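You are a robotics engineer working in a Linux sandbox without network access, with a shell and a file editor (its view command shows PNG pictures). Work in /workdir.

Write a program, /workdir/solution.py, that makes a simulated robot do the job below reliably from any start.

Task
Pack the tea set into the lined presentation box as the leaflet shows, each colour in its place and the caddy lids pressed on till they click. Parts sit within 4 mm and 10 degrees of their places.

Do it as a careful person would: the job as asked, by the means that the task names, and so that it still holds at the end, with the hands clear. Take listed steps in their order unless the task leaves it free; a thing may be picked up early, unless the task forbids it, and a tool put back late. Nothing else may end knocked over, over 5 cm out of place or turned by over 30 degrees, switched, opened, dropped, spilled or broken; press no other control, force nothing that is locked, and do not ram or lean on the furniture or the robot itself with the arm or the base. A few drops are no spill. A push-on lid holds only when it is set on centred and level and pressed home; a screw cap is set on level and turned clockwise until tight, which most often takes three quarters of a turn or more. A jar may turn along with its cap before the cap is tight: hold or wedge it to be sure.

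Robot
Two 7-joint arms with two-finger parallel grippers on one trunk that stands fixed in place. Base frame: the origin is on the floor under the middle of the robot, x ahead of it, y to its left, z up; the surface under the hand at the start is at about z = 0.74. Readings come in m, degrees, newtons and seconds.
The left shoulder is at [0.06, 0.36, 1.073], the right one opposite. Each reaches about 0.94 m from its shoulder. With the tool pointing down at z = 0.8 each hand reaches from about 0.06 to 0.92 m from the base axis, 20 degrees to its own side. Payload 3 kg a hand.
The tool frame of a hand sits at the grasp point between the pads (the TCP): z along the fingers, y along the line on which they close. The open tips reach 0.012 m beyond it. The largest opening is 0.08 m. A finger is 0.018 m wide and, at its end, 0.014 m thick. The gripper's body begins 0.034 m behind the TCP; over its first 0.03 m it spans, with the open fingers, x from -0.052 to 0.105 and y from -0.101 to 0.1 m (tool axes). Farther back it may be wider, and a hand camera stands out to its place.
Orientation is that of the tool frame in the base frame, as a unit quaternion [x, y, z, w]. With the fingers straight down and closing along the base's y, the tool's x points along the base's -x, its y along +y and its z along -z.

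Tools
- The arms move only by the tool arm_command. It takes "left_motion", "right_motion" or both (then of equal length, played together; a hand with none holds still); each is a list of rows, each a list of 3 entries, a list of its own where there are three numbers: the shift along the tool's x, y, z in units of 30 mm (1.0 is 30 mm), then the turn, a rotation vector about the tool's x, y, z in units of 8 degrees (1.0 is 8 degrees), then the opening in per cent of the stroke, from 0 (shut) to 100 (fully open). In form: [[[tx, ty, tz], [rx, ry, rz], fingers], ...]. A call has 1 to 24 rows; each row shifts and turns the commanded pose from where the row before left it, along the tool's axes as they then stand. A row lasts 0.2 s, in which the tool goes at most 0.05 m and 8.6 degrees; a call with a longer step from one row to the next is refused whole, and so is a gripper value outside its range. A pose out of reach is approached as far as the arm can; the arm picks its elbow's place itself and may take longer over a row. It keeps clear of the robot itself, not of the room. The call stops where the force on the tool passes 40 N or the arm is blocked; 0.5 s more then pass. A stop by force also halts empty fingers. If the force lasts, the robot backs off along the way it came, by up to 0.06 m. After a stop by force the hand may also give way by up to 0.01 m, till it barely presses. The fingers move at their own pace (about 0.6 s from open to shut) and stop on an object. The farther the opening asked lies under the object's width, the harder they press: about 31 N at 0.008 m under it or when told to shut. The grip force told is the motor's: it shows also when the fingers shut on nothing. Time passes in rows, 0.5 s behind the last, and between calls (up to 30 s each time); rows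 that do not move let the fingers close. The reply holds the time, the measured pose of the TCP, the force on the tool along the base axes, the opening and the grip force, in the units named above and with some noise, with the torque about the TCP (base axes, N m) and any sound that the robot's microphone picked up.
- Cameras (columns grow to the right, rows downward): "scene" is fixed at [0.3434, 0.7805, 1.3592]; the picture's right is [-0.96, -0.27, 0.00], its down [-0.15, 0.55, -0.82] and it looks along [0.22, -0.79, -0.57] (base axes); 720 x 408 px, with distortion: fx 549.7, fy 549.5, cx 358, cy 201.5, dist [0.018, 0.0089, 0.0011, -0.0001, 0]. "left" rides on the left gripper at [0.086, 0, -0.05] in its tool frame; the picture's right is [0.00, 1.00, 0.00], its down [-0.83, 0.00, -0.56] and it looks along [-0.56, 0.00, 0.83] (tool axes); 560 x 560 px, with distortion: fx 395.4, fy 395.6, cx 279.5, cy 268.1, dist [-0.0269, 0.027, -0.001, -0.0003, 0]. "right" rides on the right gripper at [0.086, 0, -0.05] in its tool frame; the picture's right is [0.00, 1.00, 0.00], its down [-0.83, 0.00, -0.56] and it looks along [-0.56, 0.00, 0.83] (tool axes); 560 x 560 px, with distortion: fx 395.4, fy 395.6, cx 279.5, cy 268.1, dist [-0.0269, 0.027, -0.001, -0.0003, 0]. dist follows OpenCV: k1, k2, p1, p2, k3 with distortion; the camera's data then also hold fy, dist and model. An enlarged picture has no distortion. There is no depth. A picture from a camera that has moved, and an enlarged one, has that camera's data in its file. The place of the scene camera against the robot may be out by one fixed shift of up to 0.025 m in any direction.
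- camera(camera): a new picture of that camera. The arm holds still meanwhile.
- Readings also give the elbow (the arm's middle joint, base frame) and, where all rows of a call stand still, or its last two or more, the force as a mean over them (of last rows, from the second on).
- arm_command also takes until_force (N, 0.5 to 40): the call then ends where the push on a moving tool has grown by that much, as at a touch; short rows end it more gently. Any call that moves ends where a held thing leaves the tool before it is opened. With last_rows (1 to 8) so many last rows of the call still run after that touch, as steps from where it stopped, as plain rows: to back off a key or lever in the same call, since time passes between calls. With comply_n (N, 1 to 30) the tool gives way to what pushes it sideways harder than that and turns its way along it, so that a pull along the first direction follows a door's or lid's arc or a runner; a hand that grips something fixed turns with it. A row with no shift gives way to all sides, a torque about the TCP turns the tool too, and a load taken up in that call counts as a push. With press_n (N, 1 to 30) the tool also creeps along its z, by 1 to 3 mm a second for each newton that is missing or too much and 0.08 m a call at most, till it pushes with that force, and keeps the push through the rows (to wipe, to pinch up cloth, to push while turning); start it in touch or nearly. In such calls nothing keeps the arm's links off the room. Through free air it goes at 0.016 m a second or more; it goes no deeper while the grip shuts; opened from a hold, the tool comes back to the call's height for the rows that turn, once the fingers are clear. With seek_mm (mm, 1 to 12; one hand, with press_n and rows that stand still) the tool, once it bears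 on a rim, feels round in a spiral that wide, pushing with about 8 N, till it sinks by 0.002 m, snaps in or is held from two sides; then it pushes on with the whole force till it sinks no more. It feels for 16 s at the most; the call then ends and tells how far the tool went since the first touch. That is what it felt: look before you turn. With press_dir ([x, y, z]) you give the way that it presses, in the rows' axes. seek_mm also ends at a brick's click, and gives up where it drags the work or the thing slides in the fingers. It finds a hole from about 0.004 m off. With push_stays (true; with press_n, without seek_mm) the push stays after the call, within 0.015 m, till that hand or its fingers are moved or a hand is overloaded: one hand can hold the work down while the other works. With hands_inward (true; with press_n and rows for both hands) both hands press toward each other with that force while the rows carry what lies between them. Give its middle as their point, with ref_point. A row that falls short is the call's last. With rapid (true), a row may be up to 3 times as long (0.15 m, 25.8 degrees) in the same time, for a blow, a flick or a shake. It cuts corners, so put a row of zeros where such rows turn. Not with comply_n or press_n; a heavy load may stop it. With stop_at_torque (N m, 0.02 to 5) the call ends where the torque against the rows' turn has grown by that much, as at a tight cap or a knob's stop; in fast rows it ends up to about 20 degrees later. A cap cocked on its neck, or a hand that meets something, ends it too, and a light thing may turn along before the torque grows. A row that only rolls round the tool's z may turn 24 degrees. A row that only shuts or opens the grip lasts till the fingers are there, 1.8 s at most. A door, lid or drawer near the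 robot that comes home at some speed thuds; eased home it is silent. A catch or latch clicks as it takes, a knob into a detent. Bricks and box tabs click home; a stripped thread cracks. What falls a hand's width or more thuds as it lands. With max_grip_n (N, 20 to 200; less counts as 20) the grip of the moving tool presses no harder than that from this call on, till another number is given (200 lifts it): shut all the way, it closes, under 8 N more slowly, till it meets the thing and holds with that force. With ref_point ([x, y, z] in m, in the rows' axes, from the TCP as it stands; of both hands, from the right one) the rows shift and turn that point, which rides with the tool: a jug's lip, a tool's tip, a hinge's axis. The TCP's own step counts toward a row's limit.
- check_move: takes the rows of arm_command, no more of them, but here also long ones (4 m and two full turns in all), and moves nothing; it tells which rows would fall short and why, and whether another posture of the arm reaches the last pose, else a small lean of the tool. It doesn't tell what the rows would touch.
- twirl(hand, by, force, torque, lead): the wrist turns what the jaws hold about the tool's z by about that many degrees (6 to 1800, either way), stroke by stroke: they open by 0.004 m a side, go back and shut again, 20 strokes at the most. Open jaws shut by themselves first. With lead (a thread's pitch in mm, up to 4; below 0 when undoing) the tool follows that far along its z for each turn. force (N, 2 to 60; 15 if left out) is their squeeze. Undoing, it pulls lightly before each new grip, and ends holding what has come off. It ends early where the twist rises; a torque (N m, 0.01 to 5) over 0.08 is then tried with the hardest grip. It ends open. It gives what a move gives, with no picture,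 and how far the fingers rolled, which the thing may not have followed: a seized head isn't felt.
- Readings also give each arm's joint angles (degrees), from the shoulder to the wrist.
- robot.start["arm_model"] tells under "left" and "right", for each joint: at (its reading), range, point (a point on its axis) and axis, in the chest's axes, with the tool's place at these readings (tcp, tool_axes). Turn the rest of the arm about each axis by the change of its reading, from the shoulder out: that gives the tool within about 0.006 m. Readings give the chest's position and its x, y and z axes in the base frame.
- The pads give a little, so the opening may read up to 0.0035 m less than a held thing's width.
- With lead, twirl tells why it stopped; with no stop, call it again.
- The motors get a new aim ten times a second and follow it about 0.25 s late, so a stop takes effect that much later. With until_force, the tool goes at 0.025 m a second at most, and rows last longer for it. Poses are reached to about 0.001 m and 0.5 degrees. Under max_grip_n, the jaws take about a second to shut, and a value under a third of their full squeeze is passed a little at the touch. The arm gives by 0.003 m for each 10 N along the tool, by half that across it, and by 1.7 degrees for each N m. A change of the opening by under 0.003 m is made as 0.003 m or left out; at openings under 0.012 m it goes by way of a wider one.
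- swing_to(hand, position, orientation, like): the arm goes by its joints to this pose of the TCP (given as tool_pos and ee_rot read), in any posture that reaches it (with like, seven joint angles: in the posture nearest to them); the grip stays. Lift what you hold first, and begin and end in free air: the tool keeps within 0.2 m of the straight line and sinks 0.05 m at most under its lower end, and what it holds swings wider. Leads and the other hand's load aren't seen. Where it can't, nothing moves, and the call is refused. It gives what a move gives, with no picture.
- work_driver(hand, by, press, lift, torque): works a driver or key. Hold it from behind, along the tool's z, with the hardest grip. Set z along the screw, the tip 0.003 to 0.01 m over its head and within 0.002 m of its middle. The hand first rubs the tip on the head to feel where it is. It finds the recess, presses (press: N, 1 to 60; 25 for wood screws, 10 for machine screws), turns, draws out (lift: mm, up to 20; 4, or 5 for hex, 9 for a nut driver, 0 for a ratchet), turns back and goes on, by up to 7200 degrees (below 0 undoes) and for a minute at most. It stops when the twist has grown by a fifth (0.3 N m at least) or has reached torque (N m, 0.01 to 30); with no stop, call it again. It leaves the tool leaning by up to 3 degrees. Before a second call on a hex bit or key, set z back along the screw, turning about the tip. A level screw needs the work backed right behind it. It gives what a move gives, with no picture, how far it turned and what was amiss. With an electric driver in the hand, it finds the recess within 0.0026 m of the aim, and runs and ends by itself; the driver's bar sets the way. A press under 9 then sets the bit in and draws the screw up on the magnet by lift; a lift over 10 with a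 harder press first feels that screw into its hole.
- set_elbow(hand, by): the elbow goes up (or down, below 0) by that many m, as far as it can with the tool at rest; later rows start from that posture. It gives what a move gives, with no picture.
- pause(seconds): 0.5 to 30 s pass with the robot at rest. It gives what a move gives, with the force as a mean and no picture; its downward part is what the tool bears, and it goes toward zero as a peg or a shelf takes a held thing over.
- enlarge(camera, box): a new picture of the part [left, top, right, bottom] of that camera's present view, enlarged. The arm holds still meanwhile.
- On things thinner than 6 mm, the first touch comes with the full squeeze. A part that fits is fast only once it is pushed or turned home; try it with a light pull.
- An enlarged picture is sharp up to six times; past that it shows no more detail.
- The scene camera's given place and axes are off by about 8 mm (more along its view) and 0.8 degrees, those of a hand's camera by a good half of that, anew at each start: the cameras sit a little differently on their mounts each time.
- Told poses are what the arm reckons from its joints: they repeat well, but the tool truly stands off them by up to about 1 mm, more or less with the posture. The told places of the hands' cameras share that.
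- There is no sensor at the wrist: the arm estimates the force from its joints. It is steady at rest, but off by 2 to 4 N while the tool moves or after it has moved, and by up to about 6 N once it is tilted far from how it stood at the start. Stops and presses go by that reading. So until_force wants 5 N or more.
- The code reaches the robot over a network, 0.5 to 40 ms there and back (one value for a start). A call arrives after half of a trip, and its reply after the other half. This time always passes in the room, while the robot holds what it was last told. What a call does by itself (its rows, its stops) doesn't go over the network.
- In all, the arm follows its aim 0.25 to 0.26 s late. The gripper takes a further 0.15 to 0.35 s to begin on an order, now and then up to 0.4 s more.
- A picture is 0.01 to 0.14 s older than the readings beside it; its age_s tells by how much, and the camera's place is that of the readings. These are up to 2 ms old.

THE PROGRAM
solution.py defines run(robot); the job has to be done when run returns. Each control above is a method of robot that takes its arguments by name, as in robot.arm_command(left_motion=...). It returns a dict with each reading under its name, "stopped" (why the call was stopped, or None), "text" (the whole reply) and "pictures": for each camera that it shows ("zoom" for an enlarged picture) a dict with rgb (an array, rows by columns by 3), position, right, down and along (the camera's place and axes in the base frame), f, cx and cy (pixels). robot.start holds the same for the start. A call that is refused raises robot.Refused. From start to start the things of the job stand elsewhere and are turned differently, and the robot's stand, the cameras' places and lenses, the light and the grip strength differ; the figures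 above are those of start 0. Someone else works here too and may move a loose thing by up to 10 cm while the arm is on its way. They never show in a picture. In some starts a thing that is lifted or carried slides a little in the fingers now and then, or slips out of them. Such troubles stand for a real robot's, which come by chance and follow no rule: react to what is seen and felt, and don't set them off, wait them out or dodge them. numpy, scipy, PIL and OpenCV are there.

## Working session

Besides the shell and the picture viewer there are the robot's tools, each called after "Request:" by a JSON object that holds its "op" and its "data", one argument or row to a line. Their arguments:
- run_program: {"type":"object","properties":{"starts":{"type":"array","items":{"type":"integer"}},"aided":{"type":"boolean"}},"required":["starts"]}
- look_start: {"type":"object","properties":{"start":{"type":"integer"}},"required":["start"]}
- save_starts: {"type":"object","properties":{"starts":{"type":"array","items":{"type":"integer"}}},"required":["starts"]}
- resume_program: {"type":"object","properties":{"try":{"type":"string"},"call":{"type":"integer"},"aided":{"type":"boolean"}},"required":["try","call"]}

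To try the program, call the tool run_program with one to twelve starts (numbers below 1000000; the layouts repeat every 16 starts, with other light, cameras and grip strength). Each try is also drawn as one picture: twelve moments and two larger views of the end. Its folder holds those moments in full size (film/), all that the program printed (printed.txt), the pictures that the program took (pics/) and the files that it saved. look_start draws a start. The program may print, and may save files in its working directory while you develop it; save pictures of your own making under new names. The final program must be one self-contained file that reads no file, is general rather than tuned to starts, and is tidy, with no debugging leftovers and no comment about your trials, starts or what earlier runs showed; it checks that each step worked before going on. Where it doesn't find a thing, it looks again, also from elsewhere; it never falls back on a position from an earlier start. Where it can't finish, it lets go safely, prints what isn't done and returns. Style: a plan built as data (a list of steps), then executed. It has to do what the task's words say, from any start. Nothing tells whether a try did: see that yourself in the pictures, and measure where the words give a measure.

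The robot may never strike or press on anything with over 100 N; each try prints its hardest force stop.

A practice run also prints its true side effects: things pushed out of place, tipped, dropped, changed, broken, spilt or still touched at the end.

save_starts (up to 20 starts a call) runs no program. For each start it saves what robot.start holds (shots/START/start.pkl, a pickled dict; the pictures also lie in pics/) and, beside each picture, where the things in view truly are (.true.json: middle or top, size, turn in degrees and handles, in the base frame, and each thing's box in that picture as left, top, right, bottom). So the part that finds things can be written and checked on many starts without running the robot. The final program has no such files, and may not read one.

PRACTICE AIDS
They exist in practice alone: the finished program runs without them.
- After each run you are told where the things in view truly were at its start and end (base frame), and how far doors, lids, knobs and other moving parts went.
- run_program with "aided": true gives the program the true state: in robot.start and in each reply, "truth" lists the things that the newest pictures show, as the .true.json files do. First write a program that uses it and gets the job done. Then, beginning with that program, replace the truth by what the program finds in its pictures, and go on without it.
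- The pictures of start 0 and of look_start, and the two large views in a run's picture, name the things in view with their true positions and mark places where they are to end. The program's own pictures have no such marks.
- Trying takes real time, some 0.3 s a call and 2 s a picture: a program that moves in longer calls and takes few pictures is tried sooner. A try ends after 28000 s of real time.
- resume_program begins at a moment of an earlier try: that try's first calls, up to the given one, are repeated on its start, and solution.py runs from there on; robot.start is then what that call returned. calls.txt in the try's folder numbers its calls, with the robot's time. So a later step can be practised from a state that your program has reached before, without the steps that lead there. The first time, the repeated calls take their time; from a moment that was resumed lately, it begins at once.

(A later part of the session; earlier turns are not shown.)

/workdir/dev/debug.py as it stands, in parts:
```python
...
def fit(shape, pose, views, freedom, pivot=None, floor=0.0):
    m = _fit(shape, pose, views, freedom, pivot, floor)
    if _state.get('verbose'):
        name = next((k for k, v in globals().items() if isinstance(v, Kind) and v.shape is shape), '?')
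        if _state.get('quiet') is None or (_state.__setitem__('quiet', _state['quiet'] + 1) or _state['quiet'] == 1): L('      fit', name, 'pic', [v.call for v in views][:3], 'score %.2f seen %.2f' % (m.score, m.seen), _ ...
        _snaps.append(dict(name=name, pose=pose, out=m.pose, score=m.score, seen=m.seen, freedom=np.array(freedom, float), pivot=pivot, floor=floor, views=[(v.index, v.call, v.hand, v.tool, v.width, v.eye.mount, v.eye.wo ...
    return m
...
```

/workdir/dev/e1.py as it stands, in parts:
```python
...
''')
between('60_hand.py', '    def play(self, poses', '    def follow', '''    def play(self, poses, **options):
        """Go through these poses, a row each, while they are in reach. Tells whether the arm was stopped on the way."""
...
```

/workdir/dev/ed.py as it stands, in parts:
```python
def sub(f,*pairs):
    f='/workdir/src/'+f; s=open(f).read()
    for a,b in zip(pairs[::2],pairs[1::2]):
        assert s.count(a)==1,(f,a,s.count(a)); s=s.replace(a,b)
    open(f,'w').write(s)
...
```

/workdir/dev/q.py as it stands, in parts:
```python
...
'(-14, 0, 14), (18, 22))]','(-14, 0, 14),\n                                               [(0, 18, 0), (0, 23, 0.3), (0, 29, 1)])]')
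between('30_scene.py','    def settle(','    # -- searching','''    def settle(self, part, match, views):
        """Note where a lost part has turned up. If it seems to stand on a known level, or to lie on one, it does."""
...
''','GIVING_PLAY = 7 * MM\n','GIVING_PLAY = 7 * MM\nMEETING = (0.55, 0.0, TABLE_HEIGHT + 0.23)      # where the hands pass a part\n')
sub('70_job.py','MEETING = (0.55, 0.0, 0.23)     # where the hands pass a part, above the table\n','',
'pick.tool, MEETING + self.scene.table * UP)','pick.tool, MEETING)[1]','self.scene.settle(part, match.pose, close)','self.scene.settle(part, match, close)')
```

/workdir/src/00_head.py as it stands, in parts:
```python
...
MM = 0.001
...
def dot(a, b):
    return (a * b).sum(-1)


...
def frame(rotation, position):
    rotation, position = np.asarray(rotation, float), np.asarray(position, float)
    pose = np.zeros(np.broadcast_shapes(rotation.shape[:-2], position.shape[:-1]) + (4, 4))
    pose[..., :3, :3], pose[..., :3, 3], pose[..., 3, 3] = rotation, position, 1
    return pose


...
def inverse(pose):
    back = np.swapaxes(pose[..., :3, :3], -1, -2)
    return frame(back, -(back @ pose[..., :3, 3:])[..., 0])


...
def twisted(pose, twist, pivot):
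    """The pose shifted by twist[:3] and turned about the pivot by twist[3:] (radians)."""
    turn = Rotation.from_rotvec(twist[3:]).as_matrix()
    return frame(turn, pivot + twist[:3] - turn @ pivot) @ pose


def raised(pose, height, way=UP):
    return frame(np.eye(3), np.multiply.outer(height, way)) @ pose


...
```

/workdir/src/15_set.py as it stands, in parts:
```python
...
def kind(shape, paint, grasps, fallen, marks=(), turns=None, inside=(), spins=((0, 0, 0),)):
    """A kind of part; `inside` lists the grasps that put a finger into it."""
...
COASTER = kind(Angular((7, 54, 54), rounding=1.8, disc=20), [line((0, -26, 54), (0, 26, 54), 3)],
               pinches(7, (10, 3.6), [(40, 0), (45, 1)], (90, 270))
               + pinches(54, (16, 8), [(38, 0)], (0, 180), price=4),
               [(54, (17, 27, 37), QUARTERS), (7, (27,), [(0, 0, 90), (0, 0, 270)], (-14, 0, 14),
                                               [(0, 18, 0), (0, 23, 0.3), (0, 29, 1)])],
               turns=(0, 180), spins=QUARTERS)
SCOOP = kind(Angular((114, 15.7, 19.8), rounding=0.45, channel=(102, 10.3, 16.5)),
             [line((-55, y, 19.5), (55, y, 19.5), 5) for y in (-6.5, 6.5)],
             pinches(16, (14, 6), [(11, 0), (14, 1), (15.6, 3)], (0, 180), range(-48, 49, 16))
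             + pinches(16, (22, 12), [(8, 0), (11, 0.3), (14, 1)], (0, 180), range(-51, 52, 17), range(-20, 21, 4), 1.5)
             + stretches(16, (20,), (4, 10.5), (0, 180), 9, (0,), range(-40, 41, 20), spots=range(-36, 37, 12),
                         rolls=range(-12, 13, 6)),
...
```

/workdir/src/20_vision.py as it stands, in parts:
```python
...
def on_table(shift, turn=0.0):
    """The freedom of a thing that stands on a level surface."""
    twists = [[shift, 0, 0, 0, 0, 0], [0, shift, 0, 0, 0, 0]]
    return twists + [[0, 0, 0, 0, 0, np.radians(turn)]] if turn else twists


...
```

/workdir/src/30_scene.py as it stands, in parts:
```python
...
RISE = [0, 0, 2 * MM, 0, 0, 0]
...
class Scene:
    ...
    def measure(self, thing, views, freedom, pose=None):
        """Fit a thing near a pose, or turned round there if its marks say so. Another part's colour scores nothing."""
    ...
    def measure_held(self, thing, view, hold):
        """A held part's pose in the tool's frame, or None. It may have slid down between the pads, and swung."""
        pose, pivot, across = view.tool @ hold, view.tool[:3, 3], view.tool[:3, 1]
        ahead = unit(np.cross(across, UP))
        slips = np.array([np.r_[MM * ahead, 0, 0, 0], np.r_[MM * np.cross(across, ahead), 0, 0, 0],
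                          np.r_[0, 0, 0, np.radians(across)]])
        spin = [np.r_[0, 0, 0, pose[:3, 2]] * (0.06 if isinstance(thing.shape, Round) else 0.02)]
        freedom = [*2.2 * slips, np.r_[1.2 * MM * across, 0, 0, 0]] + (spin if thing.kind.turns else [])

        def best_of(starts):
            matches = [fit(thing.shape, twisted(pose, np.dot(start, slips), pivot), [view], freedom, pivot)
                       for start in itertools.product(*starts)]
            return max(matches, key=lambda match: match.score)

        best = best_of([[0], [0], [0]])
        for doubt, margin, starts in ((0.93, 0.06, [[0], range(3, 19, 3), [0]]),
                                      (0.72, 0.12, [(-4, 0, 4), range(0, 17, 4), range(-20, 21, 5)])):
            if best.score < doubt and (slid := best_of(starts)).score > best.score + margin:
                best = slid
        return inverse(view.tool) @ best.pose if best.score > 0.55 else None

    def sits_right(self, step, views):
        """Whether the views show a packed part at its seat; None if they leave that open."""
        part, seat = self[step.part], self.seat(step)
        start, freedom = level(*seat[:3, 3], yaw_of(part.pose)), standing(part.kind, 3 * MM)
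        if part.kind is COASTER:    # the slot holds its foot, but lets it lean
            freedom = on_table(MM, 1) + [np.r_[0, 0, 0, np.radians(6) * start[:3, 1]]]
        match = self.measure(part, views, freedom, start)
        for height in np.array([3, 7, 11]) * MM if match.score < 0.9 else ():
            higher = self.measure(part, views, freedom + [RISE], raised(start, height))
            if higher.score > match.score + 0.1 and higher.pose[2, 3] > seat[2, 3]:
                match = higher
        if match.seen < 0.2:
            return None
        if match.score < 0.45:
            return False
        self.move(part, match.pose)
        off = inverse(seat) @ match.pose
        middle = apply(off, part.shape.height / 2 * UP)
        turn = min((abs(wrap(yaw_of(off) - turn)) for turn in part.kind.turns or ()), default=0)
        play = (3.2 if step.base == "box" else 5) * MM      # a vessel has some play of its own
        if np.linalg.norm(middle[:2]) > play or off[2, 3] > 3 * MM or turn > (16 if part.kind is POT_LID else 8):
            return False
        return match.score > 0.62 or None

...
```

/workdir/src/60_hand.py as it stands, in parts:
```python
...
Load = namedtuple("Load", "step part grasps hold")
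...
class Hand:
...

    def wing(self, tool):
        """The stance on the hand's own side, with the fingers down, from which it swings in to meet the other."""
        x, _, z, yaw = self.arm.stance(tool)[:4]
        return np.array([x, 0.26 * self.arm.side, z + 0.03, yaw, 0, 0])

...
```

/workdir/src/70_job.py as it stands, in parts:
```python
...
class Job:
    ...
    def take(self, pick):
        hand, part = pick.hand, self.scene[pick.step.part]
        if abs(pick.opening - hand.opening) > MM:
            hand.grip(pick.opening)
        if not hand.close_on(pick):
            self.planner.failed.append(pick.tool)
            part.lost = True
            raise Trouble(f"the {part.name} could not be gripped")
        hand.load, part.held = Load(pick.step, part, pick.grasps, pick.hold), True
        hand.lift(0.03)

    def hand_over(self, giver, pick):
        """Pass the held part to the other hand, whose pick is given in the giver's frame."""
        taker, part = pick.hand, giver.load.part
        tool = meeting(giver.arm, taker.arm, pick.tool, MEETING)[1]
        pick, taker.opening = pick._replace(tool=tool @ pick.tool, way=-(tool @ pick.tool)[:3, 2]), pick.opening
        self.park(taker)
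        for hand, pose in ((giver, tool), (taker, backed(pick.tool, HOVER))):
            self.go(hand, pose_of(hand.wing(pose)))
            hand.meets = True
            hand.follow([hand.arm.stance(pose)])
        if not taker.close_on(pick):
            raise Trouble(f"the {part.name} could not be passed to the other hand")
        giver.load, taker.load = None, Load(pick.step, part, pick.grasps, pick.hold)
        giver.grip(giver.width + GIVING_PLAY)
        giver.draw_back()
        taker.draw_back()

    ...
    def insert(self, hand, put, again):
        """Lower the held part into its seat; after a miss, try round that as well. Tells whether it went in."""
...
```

```bash
cd /workdir && cat dev/gl.py dev/s5.py dev/s6.py dev/ed.py dev/sum.sh dev/lg.sh dev/build.sh dev/debug.py; ls /tmp/grab | head -50
```

```text
"""loader for grab.py's records"""
from fv import *
def mkv(d):
    v=View.__new__(View); v.__dict__.update(d); e=Eye(); e.__dict__.update(d['eye']); v.eye=e
    v.image=v.image.astype(np.float32); v.open=np.unpackbits(v.open).reshape(v.image.shape[:2]); return v
def mks(st):
    S=Scene(); S.table=st['table']; T={t.name:t for t in [S.box,S.leaflet,S.rack,*S.parts.values()]}
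    for n,(pose,lost,held,base) in st['things'].items(): T[n].pose,T[n].lost,T[n].held,T[n].base=pose,lost,held,base and T[base]
    return S
def records(kind,pat='*'):
    for f in sorted(glob.glob('/tmp/grab/%s.pkl'%pat)):
        for k,name,st,V,r in pickle.load(open(f,'rb')):
            if k==kind: yield f.split('/')[-1][:-4],name,st,V,r
STEP={s.part:s for s in PLAN}
"""hold of a part: prior from the table fit and the measured tool, held fit, and from where it ends in the box"""
from fv import *
K=sys.argv[1]; kind=G[K]; sh=kind.shape
def tool(R,n,h):
    r=R.log[n][2]; return frame(Rotation.from_quat(r[h+'_ee_rot']).as_matrix(),r[h+'_tool_pos'])
def width(R,n,h): return R.log[n][2].get(h+'_grip_width')
rows=[]
for d in sorted(sum((glob.glob('/workdir/runs/%s_start*'%b) for b in sys.argv[2:]),[])):
    R=Run(d); F=[f for f in R.fits if f['name']==K and len(f['views'])==1]
    calls=list(dict.fromkeys(f['views'][0][1] for f in F)); first={c:next(f for f in F if f['views'][0][1]==c) for c in calls}
    for a,b,c in zip(calls,calls[1:],calls[2:]):
        fa,fb,fc=first[a],first[b],first[c]
        if fa['pivot'] is not None or fb['pivot'] is None or fc['pivot'] is not None or fc['floor']==0 or c-b>6 or b-a>9 or fc['score']<.75: continue
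        h=fb['views'][0][2]; va,vb,vc=(R.view(f['views'][0]) for f in (fa,fb,fc))
        ng=next(n for n in range(a+1,b) if width(R,n,h) is not None and width(R,n,h)<va.width-.002); nr=c-2
        pa=fit(sh,fa['pose'],[va],fa['freedom'],None,fa['floor']).pose; pc=fit(sh,fc['pose'],[vc],fc['freedom'],None,fc['floor']).pose
        nominal=inverse(vb.tool)@fb['pose']; prior=inverse(tool(R,ng-1,h))@pa
        tr=tool(R,nr-1,h); ahead=unit(np.cross(tr[:3,1],UP))
        m=fit(sh,fb['pose'],[vb],fb['freedom'],fb['pivot']); h1=inverse(vb.tool)@m.pose
        pr=prior.copy(); pr[1,3]=nominal[1,3]; pr[:3,:3]=nominal[:3,:3]
        out=[]
        for k in (.25,.5):
            fr=fb['freedom'].copy(); fr[:3]*=k; m0=fit(sh,vb.tool@pr,[vb],fr,fb['pivot']); out+=[(m0.score,inverse(vb.tool)@m0.pose)]
        e=lambda H:((tr@H)[:3,3]-pc[:3,3])@ahead*1e3
        rows.append([e(nominal),e(prior),e(out[0][1]),e(out[1][1]),e(h1)])
        print(d.split('/')[-1],b,'nominal %.1f prior %.1f | tight %.1f (%.2f) half %.1f (%.2f) free %.1f (%.2f)'%(e(nominal),e(prior),e(out[0][1]),out[0][0],e(out[1][1]),out[1][0],e(h1),m.score))
rows=np.array(rows); print(len(rows),'mean',rows.mean(0).round(2),'std',rows.std(0).round(2),'median abs',np.median(np.abs(rows),0).round(2),'90%',np.percentile(np.abs(rows),90,axis=0).round(2))
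from gl import *
import collections
T=collections.defaultdict(list)
for run,name,st,V,r in records('sits',sys.argv[1]):
    S=mks(st); V=[mkv(v) for v in V]; step=STEP[name]; part,seat=S[name],S.seat(step)
    start,freedom=level(*seat[:3,3],yaw_of(part.pose)),standing(part.kind,3*MM)
    tilts=[np.r_[0,0,0,np.radians(6)*axis] for axis in start[:3,1::-1].T]
    if part.kind is COASTER: freedom=on_table(MM,1)+tilts[:1]; tilts=tilts[1:]
    if part.kind is SCOOP: tilts=tilts[:1]
    m=S.measure(part,V,freedom,start)
    hs=[S.measure(part,V,freedom+[RISE]+tilts,raised(start,h*MM)) for h in (3,7,11)] if m.score<.9 else []
    hs=[h for h in hs if h.pose[2,3]>seat[2,3]+2*MM]; h=max(hs,key=lambda h:h.score,default=None)
    T[name.split()[-1] if 'coaster' not in name else 'coaster',len(V)>1].append((m.score,h.score-m.score if h else -1))
    if h and h.score>m.score+.05 or r is not True: print(run,name,len(V),V[0].call,r,'level %.2f seen %.2f'%(m.score,m.seen),h and 'higher %.2f z %.1f lean %.1f'%(h.score,(h.pose[2,3]-seat[2,3])*1e3,lean_of(h.pose)),flush=True)
for k,v in sorted(T.items()): v=np.array(v); print(k,len(v),'score',np.percentile(v[:,0],[0,10,50]).round(2),'gain max %.2f'%v[:,1].max())
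def sub(f,*pairs):
    f='/workdir/src/'+f; s=open(f).read()
    for a,b in zip(pairs[::2],pairs[1::2]):
        assert s.count(a)==1,(f,a,s.count(a)); s=s.replace(a,b)
    open(f,'w').write(s)
def between(f,a,b,new):
    f='/workdir/src/'+f; s=open(f).read(); i=s.index(a); j=s.index(b,i) if b else len(s); open(f,'w').write(s[:i]+new+s[j:])
#!/bin/bash
# summary of debug runs
for r in "$@"; do echo "== $r"; grep "DROP\|FOUND\|TIDY\|righting\|TROUBLE\|TEXT\|RELAY\|EARLY\|END\|REFUSED\|Traceback\|Error\|STOCK.*lost \['" /workdir/runs/$r/log.txt | grep -v "heard: snap$\|final\|out of reach, approached as far as the arm can: row 1$" | cut -c1-${W:-170} | head -${N:-25}; done
#!/bin/bash
# lg.sh run from to [grep -v pattern]
awk -v a=$2 -v b=$3 '$1>=a && $1<=b' /workdir/runs/$1/log.txt | grep -v "seat price\|${4:-zzzz}" | sed 's/ q $//; s/  */ /g; s/, /,/g; s/r\[-*0.0,-*0.0,-*0.0\]//' | cut -c1-${W:-170}
#!/bin/bash
cd /workdir; cat src/*.py > solution.py; [ "$1" = debug ] && cat dev/debug.py >> solution.py; python3 -m py_compile solution.py && wc -l solution.py


# ======== dev only ========
import pickle, time, traceback, functools
_log = open('log.txt', 'w', buffering=1); _state = {'t': 0, 'n': 0, 'pic': 0}; _snaps = []
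def L(*a): print('%4d %6.1f' % (_state['n'], _state['t']), *a, file=_log)
def _r(v, k=1): return np.round(np.asarray(v, float), k).tolist()
def _d(a, b):
    d = inverse(a) @ b
    return 'd%s r%s' % (_r(d[:3, 3] * 1e3), _r(np.degrees(Rotation.from_matrix(d[:3, :3]).as_rotvec())))
class Recorder:
    def __init__(s, robot):
        s._r = robot; s.start = robot.start; s.Refused = robot.Refused; s._log = [('start', {}, s._slim(robot.start))]
    def _slim(s, r):
        r = dict(r)
        if r.get('pictures'): r['pictures'] = {c: {k: v for k, v in p.items() if k != 'rgb'} for c, p in r['pictures'].items()}
        return r
    def __getattr__(s, name):
        def f(**kw):
            _state['n'] += 1
            try: r = getattr(s._r, name)(**kw)
            except s.Refused as e:
                s._log.append((name, kw, {'refused': str(e)})); L('REFUSED', e); raise
            s._log.append((name, kw, s._slim(r))); _state['t'] = r.get('t', _state['t']); _state['last'] = r
            if r.get('pictures'): _state['pic'] += 1
            extra = [l for l in r['text'].split('\n') if not l.startswith(('left_', 'right_', 'chest', 't:', 'taken', 'stops so far')) and 'allow a turn' not in l and 'as much as was asked' not in l]
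            if extra: L('   TEXT', ' | '.join(extra)[:400])
            return r
        return f
def _wrap(owner, name, after):
    f = getattr(owner, name) if owner else globals()[name]
    def g(*a, **k):
        t = time.process_time(); r = f(*a, **k); after(r, time.process_time() - t, *a, **k); return r
    setattr(owner, name, g) if owner else globals().__setitem__(name, g)
def _pick(tag):
    def after(p, dt, s, *a):
        if p: L(tag, p.step.part, p.hand.name, 'direct' if p.direct else 'RELAY', 'price %.1f' % p.price, _r(p.tool[:3, 3], 3), _r(p.hand.arm.stance(p.tool)[3:], 0), 'open %.1f' % (p.opening * 1e3), 'rough' * p.grasps.rough, '%.1fs' % dt)
    return after
_wrap(Planner, 'choose', _pick('== CHOOSE')); _wrap(Planner, 'early', _pick('== EARLY')); _wrap(Job, 'approach', _pick('  final'))
_wrap(Planner, 'seat', lambda p, dt, *a: L('  seat', p and 'price %.1f open %.1f drop %.1f' % (p.price, p.opening * 1e3, p.drop * 1e3)))
def _played(r, dt, h, poses, **k):
    R = _state['last']
    L('    %s %s n%d' % (h.name[0], 'feel' if k else 'move', len(poses)), 'STOP' * r, 'z %.1f' % ((h.tool[2, 3] - .74) * 1e3), 'err', _r((h.tool[:3, 3] - poses[-1][:3, 3]) * 1e3), '%.1fdeg' % np.degrees(Rotation.from_matrix((inverse(h.tool) @ poses[-1])[:3, :3]).magnitude()),
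      'w %.1f' % (h.width * 1e3), 'F', R[h.name + '_ft_force'], 'q', _r(R[h.name + '_joint angles'], 0) if len(poses) > 8 and not k else '')
_wrap(Hand, 'play', _played)
def _looked(v, dt, h): v.index = _state['pic']; v.call = _state['n']; v.hand = h.name
_wrap(Hand, 'look', _looked)
_fit = fit
def fit(shape, pose, views, freedom, pivot=None, floor=0.0):
    m = _fit(shape, pose, views, freedom, pivot, floor)
    if _state.get('verbose'):
        name = next((k for k, v in globals().items() if isinstance(v, Kind) and v.shape is shape), '?')
        if _state.get('quiet') is None or (_state.__setitem__('quiet', _state['quiet'] + 1) or _state['quiet'] == 1): L('      fit', name, 'pic', [v.call for v in views][:3], 'score %.2f seen %.2f' % (m.score, m.seen), _d(pose, m.pose) if pivot is None else 'held ' + _d(frame(views[0].tool[:3, :3], pivot), m.pose @ inverse(pose) @ frame(views[0].tool[:3, :3], pivot)))
        _snaps.append(dict(name=name, pose=pose, out=m.pose, score=m.score, seen=m.seen, freedom=np.array(freedom, float), pivot=pivot, floor=floor, views=[(v.index, v.call, v.hand, v.tool, v.width, v.eye.mount, v.eye.wood, np.packbits(v.open) if len(views) == 1 else None) for v in views]))
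    return m
def _verbose(owner, name):
    f = getattr(owner, name)
    def g(*a, **k):
        was = _state.get('verbose'); _state['verbose'] = True
        try: return f(*a, **k)
        finally: _state['verbose'] = was
    setattr(owner, name, g)
for _n in ('remeasure', 'measure_box', 'measure_held', 'sits_right'): _verbose(Scene, _n)
_verbose(Job, 'sight_base')
_mh = Scene.measure_held
def _mh1(s, thing, view, hold):
    _state['quiet'] = 0; r = _mh(s, thing, view, hold); n = _state.pop('quiet')
    if n > 1: L('      fit held of', n, None if r is None else _d(hold, r))
    return r
Scene.measure_held = _mh1
def _stock(r, dt, s, *a):
    L('STOCK %.0fs' % dt, 'table', s.table, 'lost', [t.name for t in [s.leaflet, *s.parts.values()] if t.lost], 'box', _r(s.box.place, 4))
_wrap(Scene, 'take_stock', _stock); _wrap(Scene, 'review', _stock)
_wrap(Planner, 'tidy', _pick('== TIDY'))
_wrap(Planner, 'righting', lambda p, dt, *a: _state.get('righting') and L('  righting', type(p).__name__, p and 'price %.1f' % p.price, '%.1fs' % dt))
_wrap(None, 'pin_down', lambda m, dt, sc, part, views, spot, *a: L('      pin', part.name, _r(spot, 3), 'score %.2f' % m.score, '' if m.pose is None else '%s lean %.0f n %d' % (_r(m.pose[:3, 3], 3), lean_of(m.pose), m.count), '%.1fs' % dt))
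_wrap(Scene, 'settle', lambda r, dt, s, part, *a: L('== FOUND', part.name, _r(part.middle, 4), 'lean %.0f' % lean_of(part.pose)))
def _enter(owner, name):
    f = getattr(owner, name)
    def g(*a, **k):
        L('  >>', name); was = _state.get('righting'); _state['righting'] = name == 'right'
        try: return f(*a, **k)
        finally: _state['righting'] = was
    setattr(owner, name, g)
for _n in ('right', 'hand_over', 'find', 'set_aside', 'inspect'): _enter(Job, _n)
_wrap(Hand, 'unwind', lambda r, dt, h: L('  TEXT unwind', h.name, h.joints))
_init = Trouble.__init__
def _tinit(s, *a): _init(s, *a); L('!! TROUBLE', *a)
Trouble.__init__ = _tinit
_run = run
def run(robot):
    r = Recorder(robot); t = time.time()
    try: _run(r)
    except Exception: L(traceback.format_exc()); raise
    finally:
        L('END real %.0f cpu %.0f' % (time.time() - t, time.process_time())); pickle.dump(r._log, open('rec.pkl', 'wb')); pickle.dump(_snaps, open('fits.pkl', 'wb'))
032_start100.pkl
032_start102.pkl
032_start103.pkl
032_start104.pkl
032_start106.pkl
032_start107.pkl
032_start108.pkl
032_start110.pkl
032_start111.pkl
032_start96.pkl
032_start98.pkl
032_start99.pkl
```

```bash
cd /workdir && cat src/20_vision.py | sed -n 1,290p
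```

```text
# ---------------------------------------------------------------------------
# Pictures
# ---------------------------------------------------------------------------

OPPONENT = np.array([[1 / 3, 1 / 3, 1 / 3], [1, -1, 0], [0.5, 0.5, -1]]).T


class View:
    """One picture of a hand camera, free of distortion, with the hand's state at that time."""

    def __init__(self, picture, eye, tool, width):
        self.eye, self.tool, self.width = eye, tool, width
        self.lens = np.array([[picture["f"], 0, picture["cx"] - 0.5],
                              [0, picture.get("fy", picture["f"]), picture["cy"] - 0.5], [0, 0, 1]])
        self.size = picture["rgb"].shape[1::-1]
        grid = cv2.initUndistortRectifyMap(self.lens, np.array(picture.get("dist", [0.0] * 5), float),
                                           None, self.lens, self.size, cv2.CV_32FC1)
        smooth = cv2.GaussianBlur(picture["rgb"].astype(np.float32), (0, 0), 0.7)
        self.image = cv2.remap(smooth, *grid, cv2.INTER_CUBIC, borderMode=cv2.BORDER_REPLICATE).clip(0, 255)
        axes = np.array([picture["right"], picture["down"], picture["along"]], float).T
        self.told = frame(Rotation.from_matrix(axes).as_matrix(), picture["position"])
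        self.place()

    def place(self):
        """Apply the camera's mounting correction and blank out the fingers."""
        self.pose = self.told @ self.eye.mount
        self.origin = self.pose[:3, 3]
        self.matrix = self.lens @ inverse(self.pose)[:3]
        self.open = np.zeros(self.size[::-1], np.uint8)
        self.open[4:-4, 4:-4] = 1
        for box in finger_boxes(self.width):
            self.blank(apply(self.tool, corners(box, self.eye.slack)))

    def copy(self):
        twin = copy.copy(self)
        twin.open = self.open.copy()
        return twin

    def blank(self, points):
        """Ignore the part of the picture that these points' hull covers."""
        points = points[(points - self.origin) @ self.pose[:3, 2] > 0.01]
        if len(points):
            cv2.fillConvexPoly(self.open, cv2.convexHull(self.project(points).round().astype(np.int32)), 0)

    def strike(self, shape, pose, floor):
        """Ignore the edges of a shape at this pose."""
        for edges in outlines(shape, pose, [self], 0, floor):
            along = edges.across[:, None, ::-1] * [[-3, 3], [3, -3]]
            cv2.polylines(self.open, (edges.pixels[:, None] + along).round().astype(np.int32), False, 0, 2)

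    def covers(self, pose, span):
        """Whether anything within the span of a pose may be in the picture."""
        depth = (pose[:3, 3] - self.origin) @ self.pose[:3, 2]
        return depth > 0.02 and np.abs(self.project(pose[:3, 3]) / self.size - 0.5).max() < 0.5 + span / depth

    def project(self, points):
        q = points @ self.matrix[:, :3].T + self.matrix[:, 3]
        return q[..., :2] / np.maximum(q[..., 2:], 1e-4)

    def shows(self, pixels):
        u, v = (np.clip(pixels[..., k], 0, self.size[k] - 1).round().astype(int) for k in (0, 1))
        return self.open[v, u] > 0

    def sample(self, pixels):
        grid = pixels.astype(np.float32).reshape(len(pixels), -1, 2)
        values = cv2.remap(self.image, grid, None, cv2.INTER_LINEAR, borderMode=cv2.BORDER_REPLICATE)
        return values.reshape(*pixels.shape[:-1], 3)

    def flatten(self, chart, height):
        """The picture laid onto a level plane, and where on it the picture is of use."""
        plane = np.array([[0, chart.cell, chart.low[0]], [chart.cell, 0, chart.low[1]], [0, 0, height], [0, 0, 1]])
        warp, size = self.matrix @ plane, chart.shape[::-1]
        flat = cv2.warpPerspective(self.image, warp, size, flags=cv2.INTER_LINEAR | cv2.WARP_INVERSE_MAP)
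        seen = cv2.warpPerspective(self.open, warp, size, flags=cv2.INTER_NEAREST | cv2.WARP_INVERSE_MAP)
        rows, columns = np.ogrid[:size[1], :size[0]]
        ahead = warp[2, 0] * columns + warp[2, 1] * rows + warp[2, 2] > 0.03
        return flat, (cv2.erode(seen, np.ones((3, 3))) > 0) & ahead


class Eye:
    """What is known of one hand camera: how it sits on its mount, and how it renders the table."""

    def __init__(self):
        self.mount = np.eye(4)
        self.slack = 8 * MM
        self.wood = None


class Chart:
    """A grid over a part of the table; rows run along x, columns along y."""

    def __init__(self, low, high, cell):
        self.low, self.cell = np.array(low, float), cell
        self.shape = tuple(int(n) + 1 for n in (np.array(high) - self.low) / cell)

    def places(self, rows, columns):
        return self.low + self.cell * np.stack([rows, columns], -1)


class Edges:
    """How strongly a picture changes across a predicted outline, on either side of it."""
    STEP = 0.5

    def __init__(self, view, points, tangents, reach):
        pixels = view.project(points)
        along = unit(view.project(points + 1e-4 * tangents) - pixels)
        across = along[:, ::-1] * [1, -1]
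        keep = view.shows(pixels) & view.shows(pixels + 3 * across) & view.shows(pixels - 3 * across)
        self.view, self.points, self.pixels, self.across = view, points[keep], pixels[keep], across[keep]
        self.middle = int(reach / self.STEP)
        self.offsets = np.arange(-self.middle, self.middle + 1) * self.STEP
        self.strength = np.zeros((0, len(self.offsets)))
        if keep.any():
            steps = np.arange(-self.middle - 1, self.middle + 2) * self.STEP
            line = self.pixels[:, None] + steps[:, None] * self.across[:, None]
            colours = sum(view.sample(line + k * along[keep, None]) for k in (-1.2, 0, 1.2)) / 3
            self.strength = np.linalg.norm(colours[:, 2:] - colours[:, :-2], axis=2)
            self.strength /= colours.mean((1, 2))[:, None] + 60

    def slopes(self, twists, pivot):
        """Pixels across the outline for a unit of each twist about the pivot."""
        shifts = twists[:, None, :3] + np.cross(twists[:, None, 3:], self.points - pivot)
        return ((self.view.project(self.points + 1e-5 * shifts) - self.pixels) * self.across).sum(2).T / 1e-5

    def support(self, offsets, blur):
        """Total evidence of an edge for each column of trial offsets, which may be out by the blur."""
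        index = (offsets / self.STEP + self.middle).round().clip(0, 2 * self.middle).astype(int)
        evidence = self.strength / (self.strength + 0.03 + 0.5 * self.strength.max(1, keepdims=True, initial=0))
        return np.take_along_axis(gaussian_filter1d(evidence, blur / self.STEP), index, 1).sum(0)

    def nearest(self, spread):
        """Offset of the likeliest edge at each point, and the trust in it."""
        g = self.strength
        peak = np.zeros_like(g)
        peak[:, 1:-1] = g[:, 1:-1] * (g[:, 1:-1] >= g[:, :-2]) * (g[:, 1:-1] > g[:, 2:])
        best = (peak * np.exp(-0.5 * (self.offsets / spread) ** 2)).argmax(1).clip(1, g.shape[1] - 2)
        rows = np.arange(len(g))
        before, at, after = g[rows, best - 1], g[rows, best], g[rows, best + 1]
        fine = np.clip(0.5 * (before - after) / np.minimum(before - 2 * at + after, -1e-9), -1, 1)
        found = peak[rows, best] ** 2
        return self.offsets[best] + self.STEP * fine, found / (found + 0.022 ** 2)


def outlines(shape, pose, views, reach, floor):
    """The edge evidence round a shape's outline in each view that shows some of it."""
    found = []
    for view in views:
        if not view.covers(pose, shape.span):
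            continue
        points, tangents = shape.outline(apply(inverse(pose), view.origin))
        points, tangents = apply(pose, points), tangents @ pose[:3, :3].T
        above = points[:, 2] > floor
        pixels = reach * view.lens[0, 0] / np.linalg.norm(view.origin - pose[:3, 3])
        edges = Edges(view, points[above], tangents[above], 4 + min(pixels, 60))
        if len(edges.points) >= 8:
            edges.share = len(edges.points) / above.sum()
            found.append(edges)
    return found


Match = namedtuple("Match", "pose score seen count", defaults=(0.0, 0.0, 0))


def fit(shape, pose, views, freedom, pivot=None, floor=0.0):
    """Move a shape till its outline lies on the pictures' edges.

    freedom holds the twists by which the pose may be off, each as large as it is likely to get.
    The match tells which share of the outline found an edge, and how many whole outlines, and points, were in view.
    """
    freedom = np.array(freedom, float)
    pivot = pose[:3, 3] if pivot is None else pivot
    reach = np.linalg.norm(freedom[:, :3], axis=1).max() + shape.span * np.linalg.norm(freedom[:, 3:], axis=1).max()
    amounts, span, blur = np.zeros(len(freedom)), 1.0, np.inf
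    while blur > 0.6:
        groups = outlines(shape, twisted(pose, amounts @ freedom, pivot), views, 1.2 * span * reach, floor)
        if not groups:
            return Match(pose)
        slopes = [edges.slopes(freedom, pivot) for edges in groups]
        effect = span * np.sqrt((np.vstack(slopes) ** 2).mean(0))
        counts = np.ceil(np.clip(effect / 0.6, 1, (3000 ** (1 / len(freedom)) - 1) / 2)).astype(int)
        steps = np.stack(np.meshgrid(*[np.linspace(-span, span, 2 * n + 1) for n in counts])).reshape(len(freedom), -1)
        blur = np.linalg.norm(effect / counts) / 3.5
        support = sum(edges.support(slope @ steps, blur) for edges, slope in zip(groups, slopes))
        trials = amounts[:, None] + steps
        amounts, span = trials[:, (support * (1 - 0.04 * (trials ** 2).sum(0))).argmax()], span / 2
    for spread in (2.0, 1.5, 1.0, None):
        moved = twisted(pose, amounts @ freedom, pivot)
        groups = outlines(shape, moved, views, 0, floor)
        if not groups:
            return Match(pose)
        offsets, trust = np.hstack([edges.nearest(spread or 1.0) for edges in groups])
        if spread is None:
            hits = trust * np.exp(-(offsets / 1.5) ** 4)
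            return Match(moved, hits.mean(), sum(edges.share for edges in groups), len(hits))
        slope = np.vstack([edges.slopes(freedom, pivot) for edges in groups])
        amounts = amounts + robust_step(slope, offsets, trust, 0.5 * spread, amounts)


def robust_step(slope, offsets, trust, scale, amounts):
    """Least squares that discounts outliers and holds the amounts near zero where the edges say little."""
    step = np.zeros(slope.shape[1])
    for _ in range(5):
        weight = trust / (1 + ((offsets - slope @ step) / scale) ** 2)
        step = np.linalg.solve(slope.T @ (slope * weight[:, None]) + 2 * np.eye(len(step)),
                               slope.T @ (weight * offsets) - 2 * amounts)
    return step


def on_table(shift, turn=0.0):
    """The freedom of a thing that stands on a level surface."""
    twists = [[shift, 0, 0, 0, 0, 0], [0, shift, 0, 0, 0, 0]]
    return twists + [[0, 0, 0, 0, 0, np.radians(turn)]] if turn else twists


def edge_directions(image):
    """Direction (as a doubled angle) and clearness of the edge at each pixel."""
    image = np.log(image + 40)
    gx, gy = cv2.Sobel(image, -1, 0, 1, scale=1 / 8), cv2.Sobel(image, -1, 1, 0, scale=1 / 8)
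    xx, yy, xy = (cv2.transform(product, np.ones((1, 3))) for product in (gx * gx, gy * gy, gx * gy))
    return (xx - yy + 2j * xy) / (xx + yy + 0.05 ** 2)


def edge_field(views, chart, height):
    """The edges on which the views agree at this height."""
    total, weights = np.zeros(chart.shape, np.complex64), np.full(chart.shape, 0.25, np.float32)
    for view in views:
        flat, seen = view.flatten(chart, height)
        total += seen * edge_directions(flat)
        weights += seen
    return total / weights


def propose(shape, field, chart, foot, count, yaws):
    """The poses at which the shape's level edges agree best with an edge field."""
    points, tangents = shape.plan
    half = int(np.hypot(points[:, 0], points[:, 1]).max() / chart.cell) + 3
    best, turns = np.full(chart.shape, -1, np.float32), np.zeros(chart.shape)
    parts = np.ascontiguousarray(field.real), np.ascontiguousarray(field.imag)
    for yaw in yaws:
        turn = level(0, 0, 0, yaw)
        rows, columns = (apply(turn, points)[:, :2] / chart.cell).round().astype(int).T + half
        direction = -unit(apply(turn, tangents)[:, :2]).dot([1, 1j]) ** 2
        response = 0
        for part, weights in zip(parts, (direction.real, direction.imag)):
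            kernel = np.zeros((2 * half + 1,) * 2, np.float32)
            np.add.at(kernel, (rows, columns), weights / len(weights))
            response = response + cv2.filter2D(part, -1, kernel, borderType=cv2.BORDER_CONSTANT)
        turns[response > best] = yaw
        best = np.maximum(best, response)
    rows, columns = np.nonzero((best == cv2.dilate(best, np.ones((11, 11)))) & (best > 0.1))
    order = np.argsort(-best[rows, columns])[:count]
    return [level(*chart.places(rows[k], columns[k]), foot, turns[rows[k], columns[k]]) for k in order]


def calibrate(views, box, pose, height_doubt):
    """Find how one camera sits on its mount, and the box's pose, from the box's edges in several views."""
    eye = views[0].eye
    sizes = np.diag([8 * MM] * 3 + [0.02] * 3)
    moves = np.diag([0.02, 0.02, height_doubt, 0, 0, 0.1])[[0, 1, 2, 5]]
    amounts = np.r_[np.r_[eye.mount[:3, 3], Rotation.from_matrix(eye.mount[:3, :3]).as_rotvec()] / np.diag(sizes),
                    np.zeros(4)]
    for spread in (8, 6, 4, 3, 2, 1.5, 1, 1):
        moved, slopes, found = twisted(pose, amounts[6:] @ moves, pose[:3, 3]), [], []
        for edges in outlines(box, moved, views, 3 * spread * MM, 0.0):
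            axes = edges.view.pose[:3, :3]
            twists = np.hstack([sizes[:, :3] @ axes.T, sizes[:, 3:] @ axes.T])
            slopes.append(np.hstack([-edges.slopes(twists, edges.view.origin), edges.slopes(moves, moved[:3, 3])]))
            found.append(edges.nearest(spread))
        if not found:
            return Match(pose)
        offsets, trust = np.hstack(found)
        amounts += robust_step(np.vstack(slopes), offsets, trust, 0.4 * spread, amounts)
        eye.mount, eye.slack = twisted(np.eye(4), amounts[:6] @ sizes, np.zeros(3)), 1.5 * MM
        for view in views:
            view.place()
    return fit(box, twisted(pose, amounts[6:] @ moves, pose[:3, 3]), views, on_table(MM, 0.3))


def colours(view, points):
    """The colours of those points that the view shows."""
    pixels = view.project(points)
    return view.sample(pixels[:, None])[:, 0][view.shows(pixels)]


def tint(views, points):
    """Median colour at these points against the table's: (brightness, redness, yellowness) as log ratios."""
    seen = np.vstack([(colours(view, points) + 8) / (view.eye.wood + 8) for view in views])
    return np.median(np.log(seen) @ OPPONENT, axis=0) if len(seen) else np.full(3, np.nan)
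```

```bash
cd /workdir && python3 - <<'E'
import sys; sys.path.insert(0,'dev')
from ed import *
sub('30_scene.py',
'''        if part.kind is COASTER:    # the slot holds its foot, but lets it lean
            freedom = on_table(MM, 1) + [np.r_[0, 0, 0, np.radians(6) * start[:3, 1]]]
        match = self.measure(part, views, freedom, start)
        for height in np.array([3, 7, 11]) * MM if match.score < 0.9 else ():
            higher = self.measure(part, views, freedom + [RISE], raised(start, height))
''','''        roll, pitch = ([np.r_[0, 0, 0, np.radians(6) * axis]] for axis in start[:3, :2].T)
        tilts = pitch if part.kind is SCOOP else pitch + roll
        if part.kind is COASTER:    # the slot holds its foot, but lets it lean
            freedom, tilts = on_table(MM, 1) + pitch, roll
        match = self.measure(part, views, freedom, start)
        for height in np.array([3, 7, 11]) * MM if match.score < 0.9 else ():       # it may rest on the seat's rim
            higher = self.measure(part, views, freedom + [RISE] + tilts, raised(start, height))
''',
'''        freedom = [*2.2 * slips, np.r_[1.2 * MM * across, 0, 0, 0]] + (spin if thing.kind.turns else [])

        def best_of(starts):
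            matches = [fit(thing.shape, twisted(pose, np.dot(start, slips), pivot), [view], freedom, pivot)
                       for start in itertools.product(*starts)]
            return max(matches, key=lambda match: match.score)

        best = best_of([[0], [0], [0]])
        for doubt, margin, starts in ((0.93, 0.06, [[0], range(3, 19, 3), [0]]),
''','''        play = [np.r_[1.2 * MM * across, 0, 0, 0]] + (spin if thing.kind.turns else [])

        def best_of(starts, leeway=2.2):
            matches = [fit(thing.shape, twisted(pose, np.dot(start, slips), pivot), [view], [*leeway * slips, *play],
                           pivot) for start in itertools.product(*starts)]
            return max(matches, key=lambda match: match.score)

        best = best_of([[0], [0], [0]], leeway=0.7)
        for doubt, margin, starts in ((0.93, 0.06, [[0], range(0, 19, 3), [0]]),
''')
sub('60_hand.py','''    def wing(self, tool):''','''    def take_on(self, part, pick):
        """Note the load of fingers that have just shut; they centre it, but may have stopped a little off their aim."""
        miss = (inverse(self.tool) @ pick.tool)[:3, 3] * [1, 0, 1]
        self.load, part.held = Load(pick.step, part, pick.grasps, frame(np.eye(3), miss) @ pick.hold), True

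    def wing(self, tool):''')
sub('70_job.py','''        hand.load, part.held = Load(pick.step, part, pick.grasps, pick.hold), True
''','''        hand.take_on(part, pick)
''','''        giver.load, taker.load = None, Load(pick.step, part, pick.grasps, pick.hold)
''','''        giver.load = None
        taker.take_on(part, pick)
''')
E
dev/build.sh debug; grep -n "needs another\|did not go in" runs/032_*/log.txt | cut -c1-140
```

```text
2473 solution.py
runs/032_start100/log.txt:426: 302  588.1 !! TROUBLE the coaster 1 needs another grasp
runs/032_start102/log.txt:498: 333  667.1 !! TROUBLE the scoop did not go in
runs/032_start103/log.txt:385: 262  504.6 !! TROUBLE the coaster 1 needs another grasp
runs/032_start103/log.txt:389: 264  509.3 !! TROUBLE the coaster 1 needs another grasp
runs/032_start104/log.txt:465: 306  585.7 !! TROUBLE the scoop needs another grasp
runs/032_start107/log.txt:387: 261  509.7 !! TROUBLE the coaster 1 needs another grasp
runs/032_start110/log.txt:394: 268  518.8 !! TROUBLE the coaster 1 needs another grasp
runs/032_start111/log.txt:394: 276  532.1 !! TROUBLE the coaster 1 needs another grasp
runs/032_start96/log.txt:541: 367  729.1 !! TROUBLE the coaster 3 needs another grasp
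```

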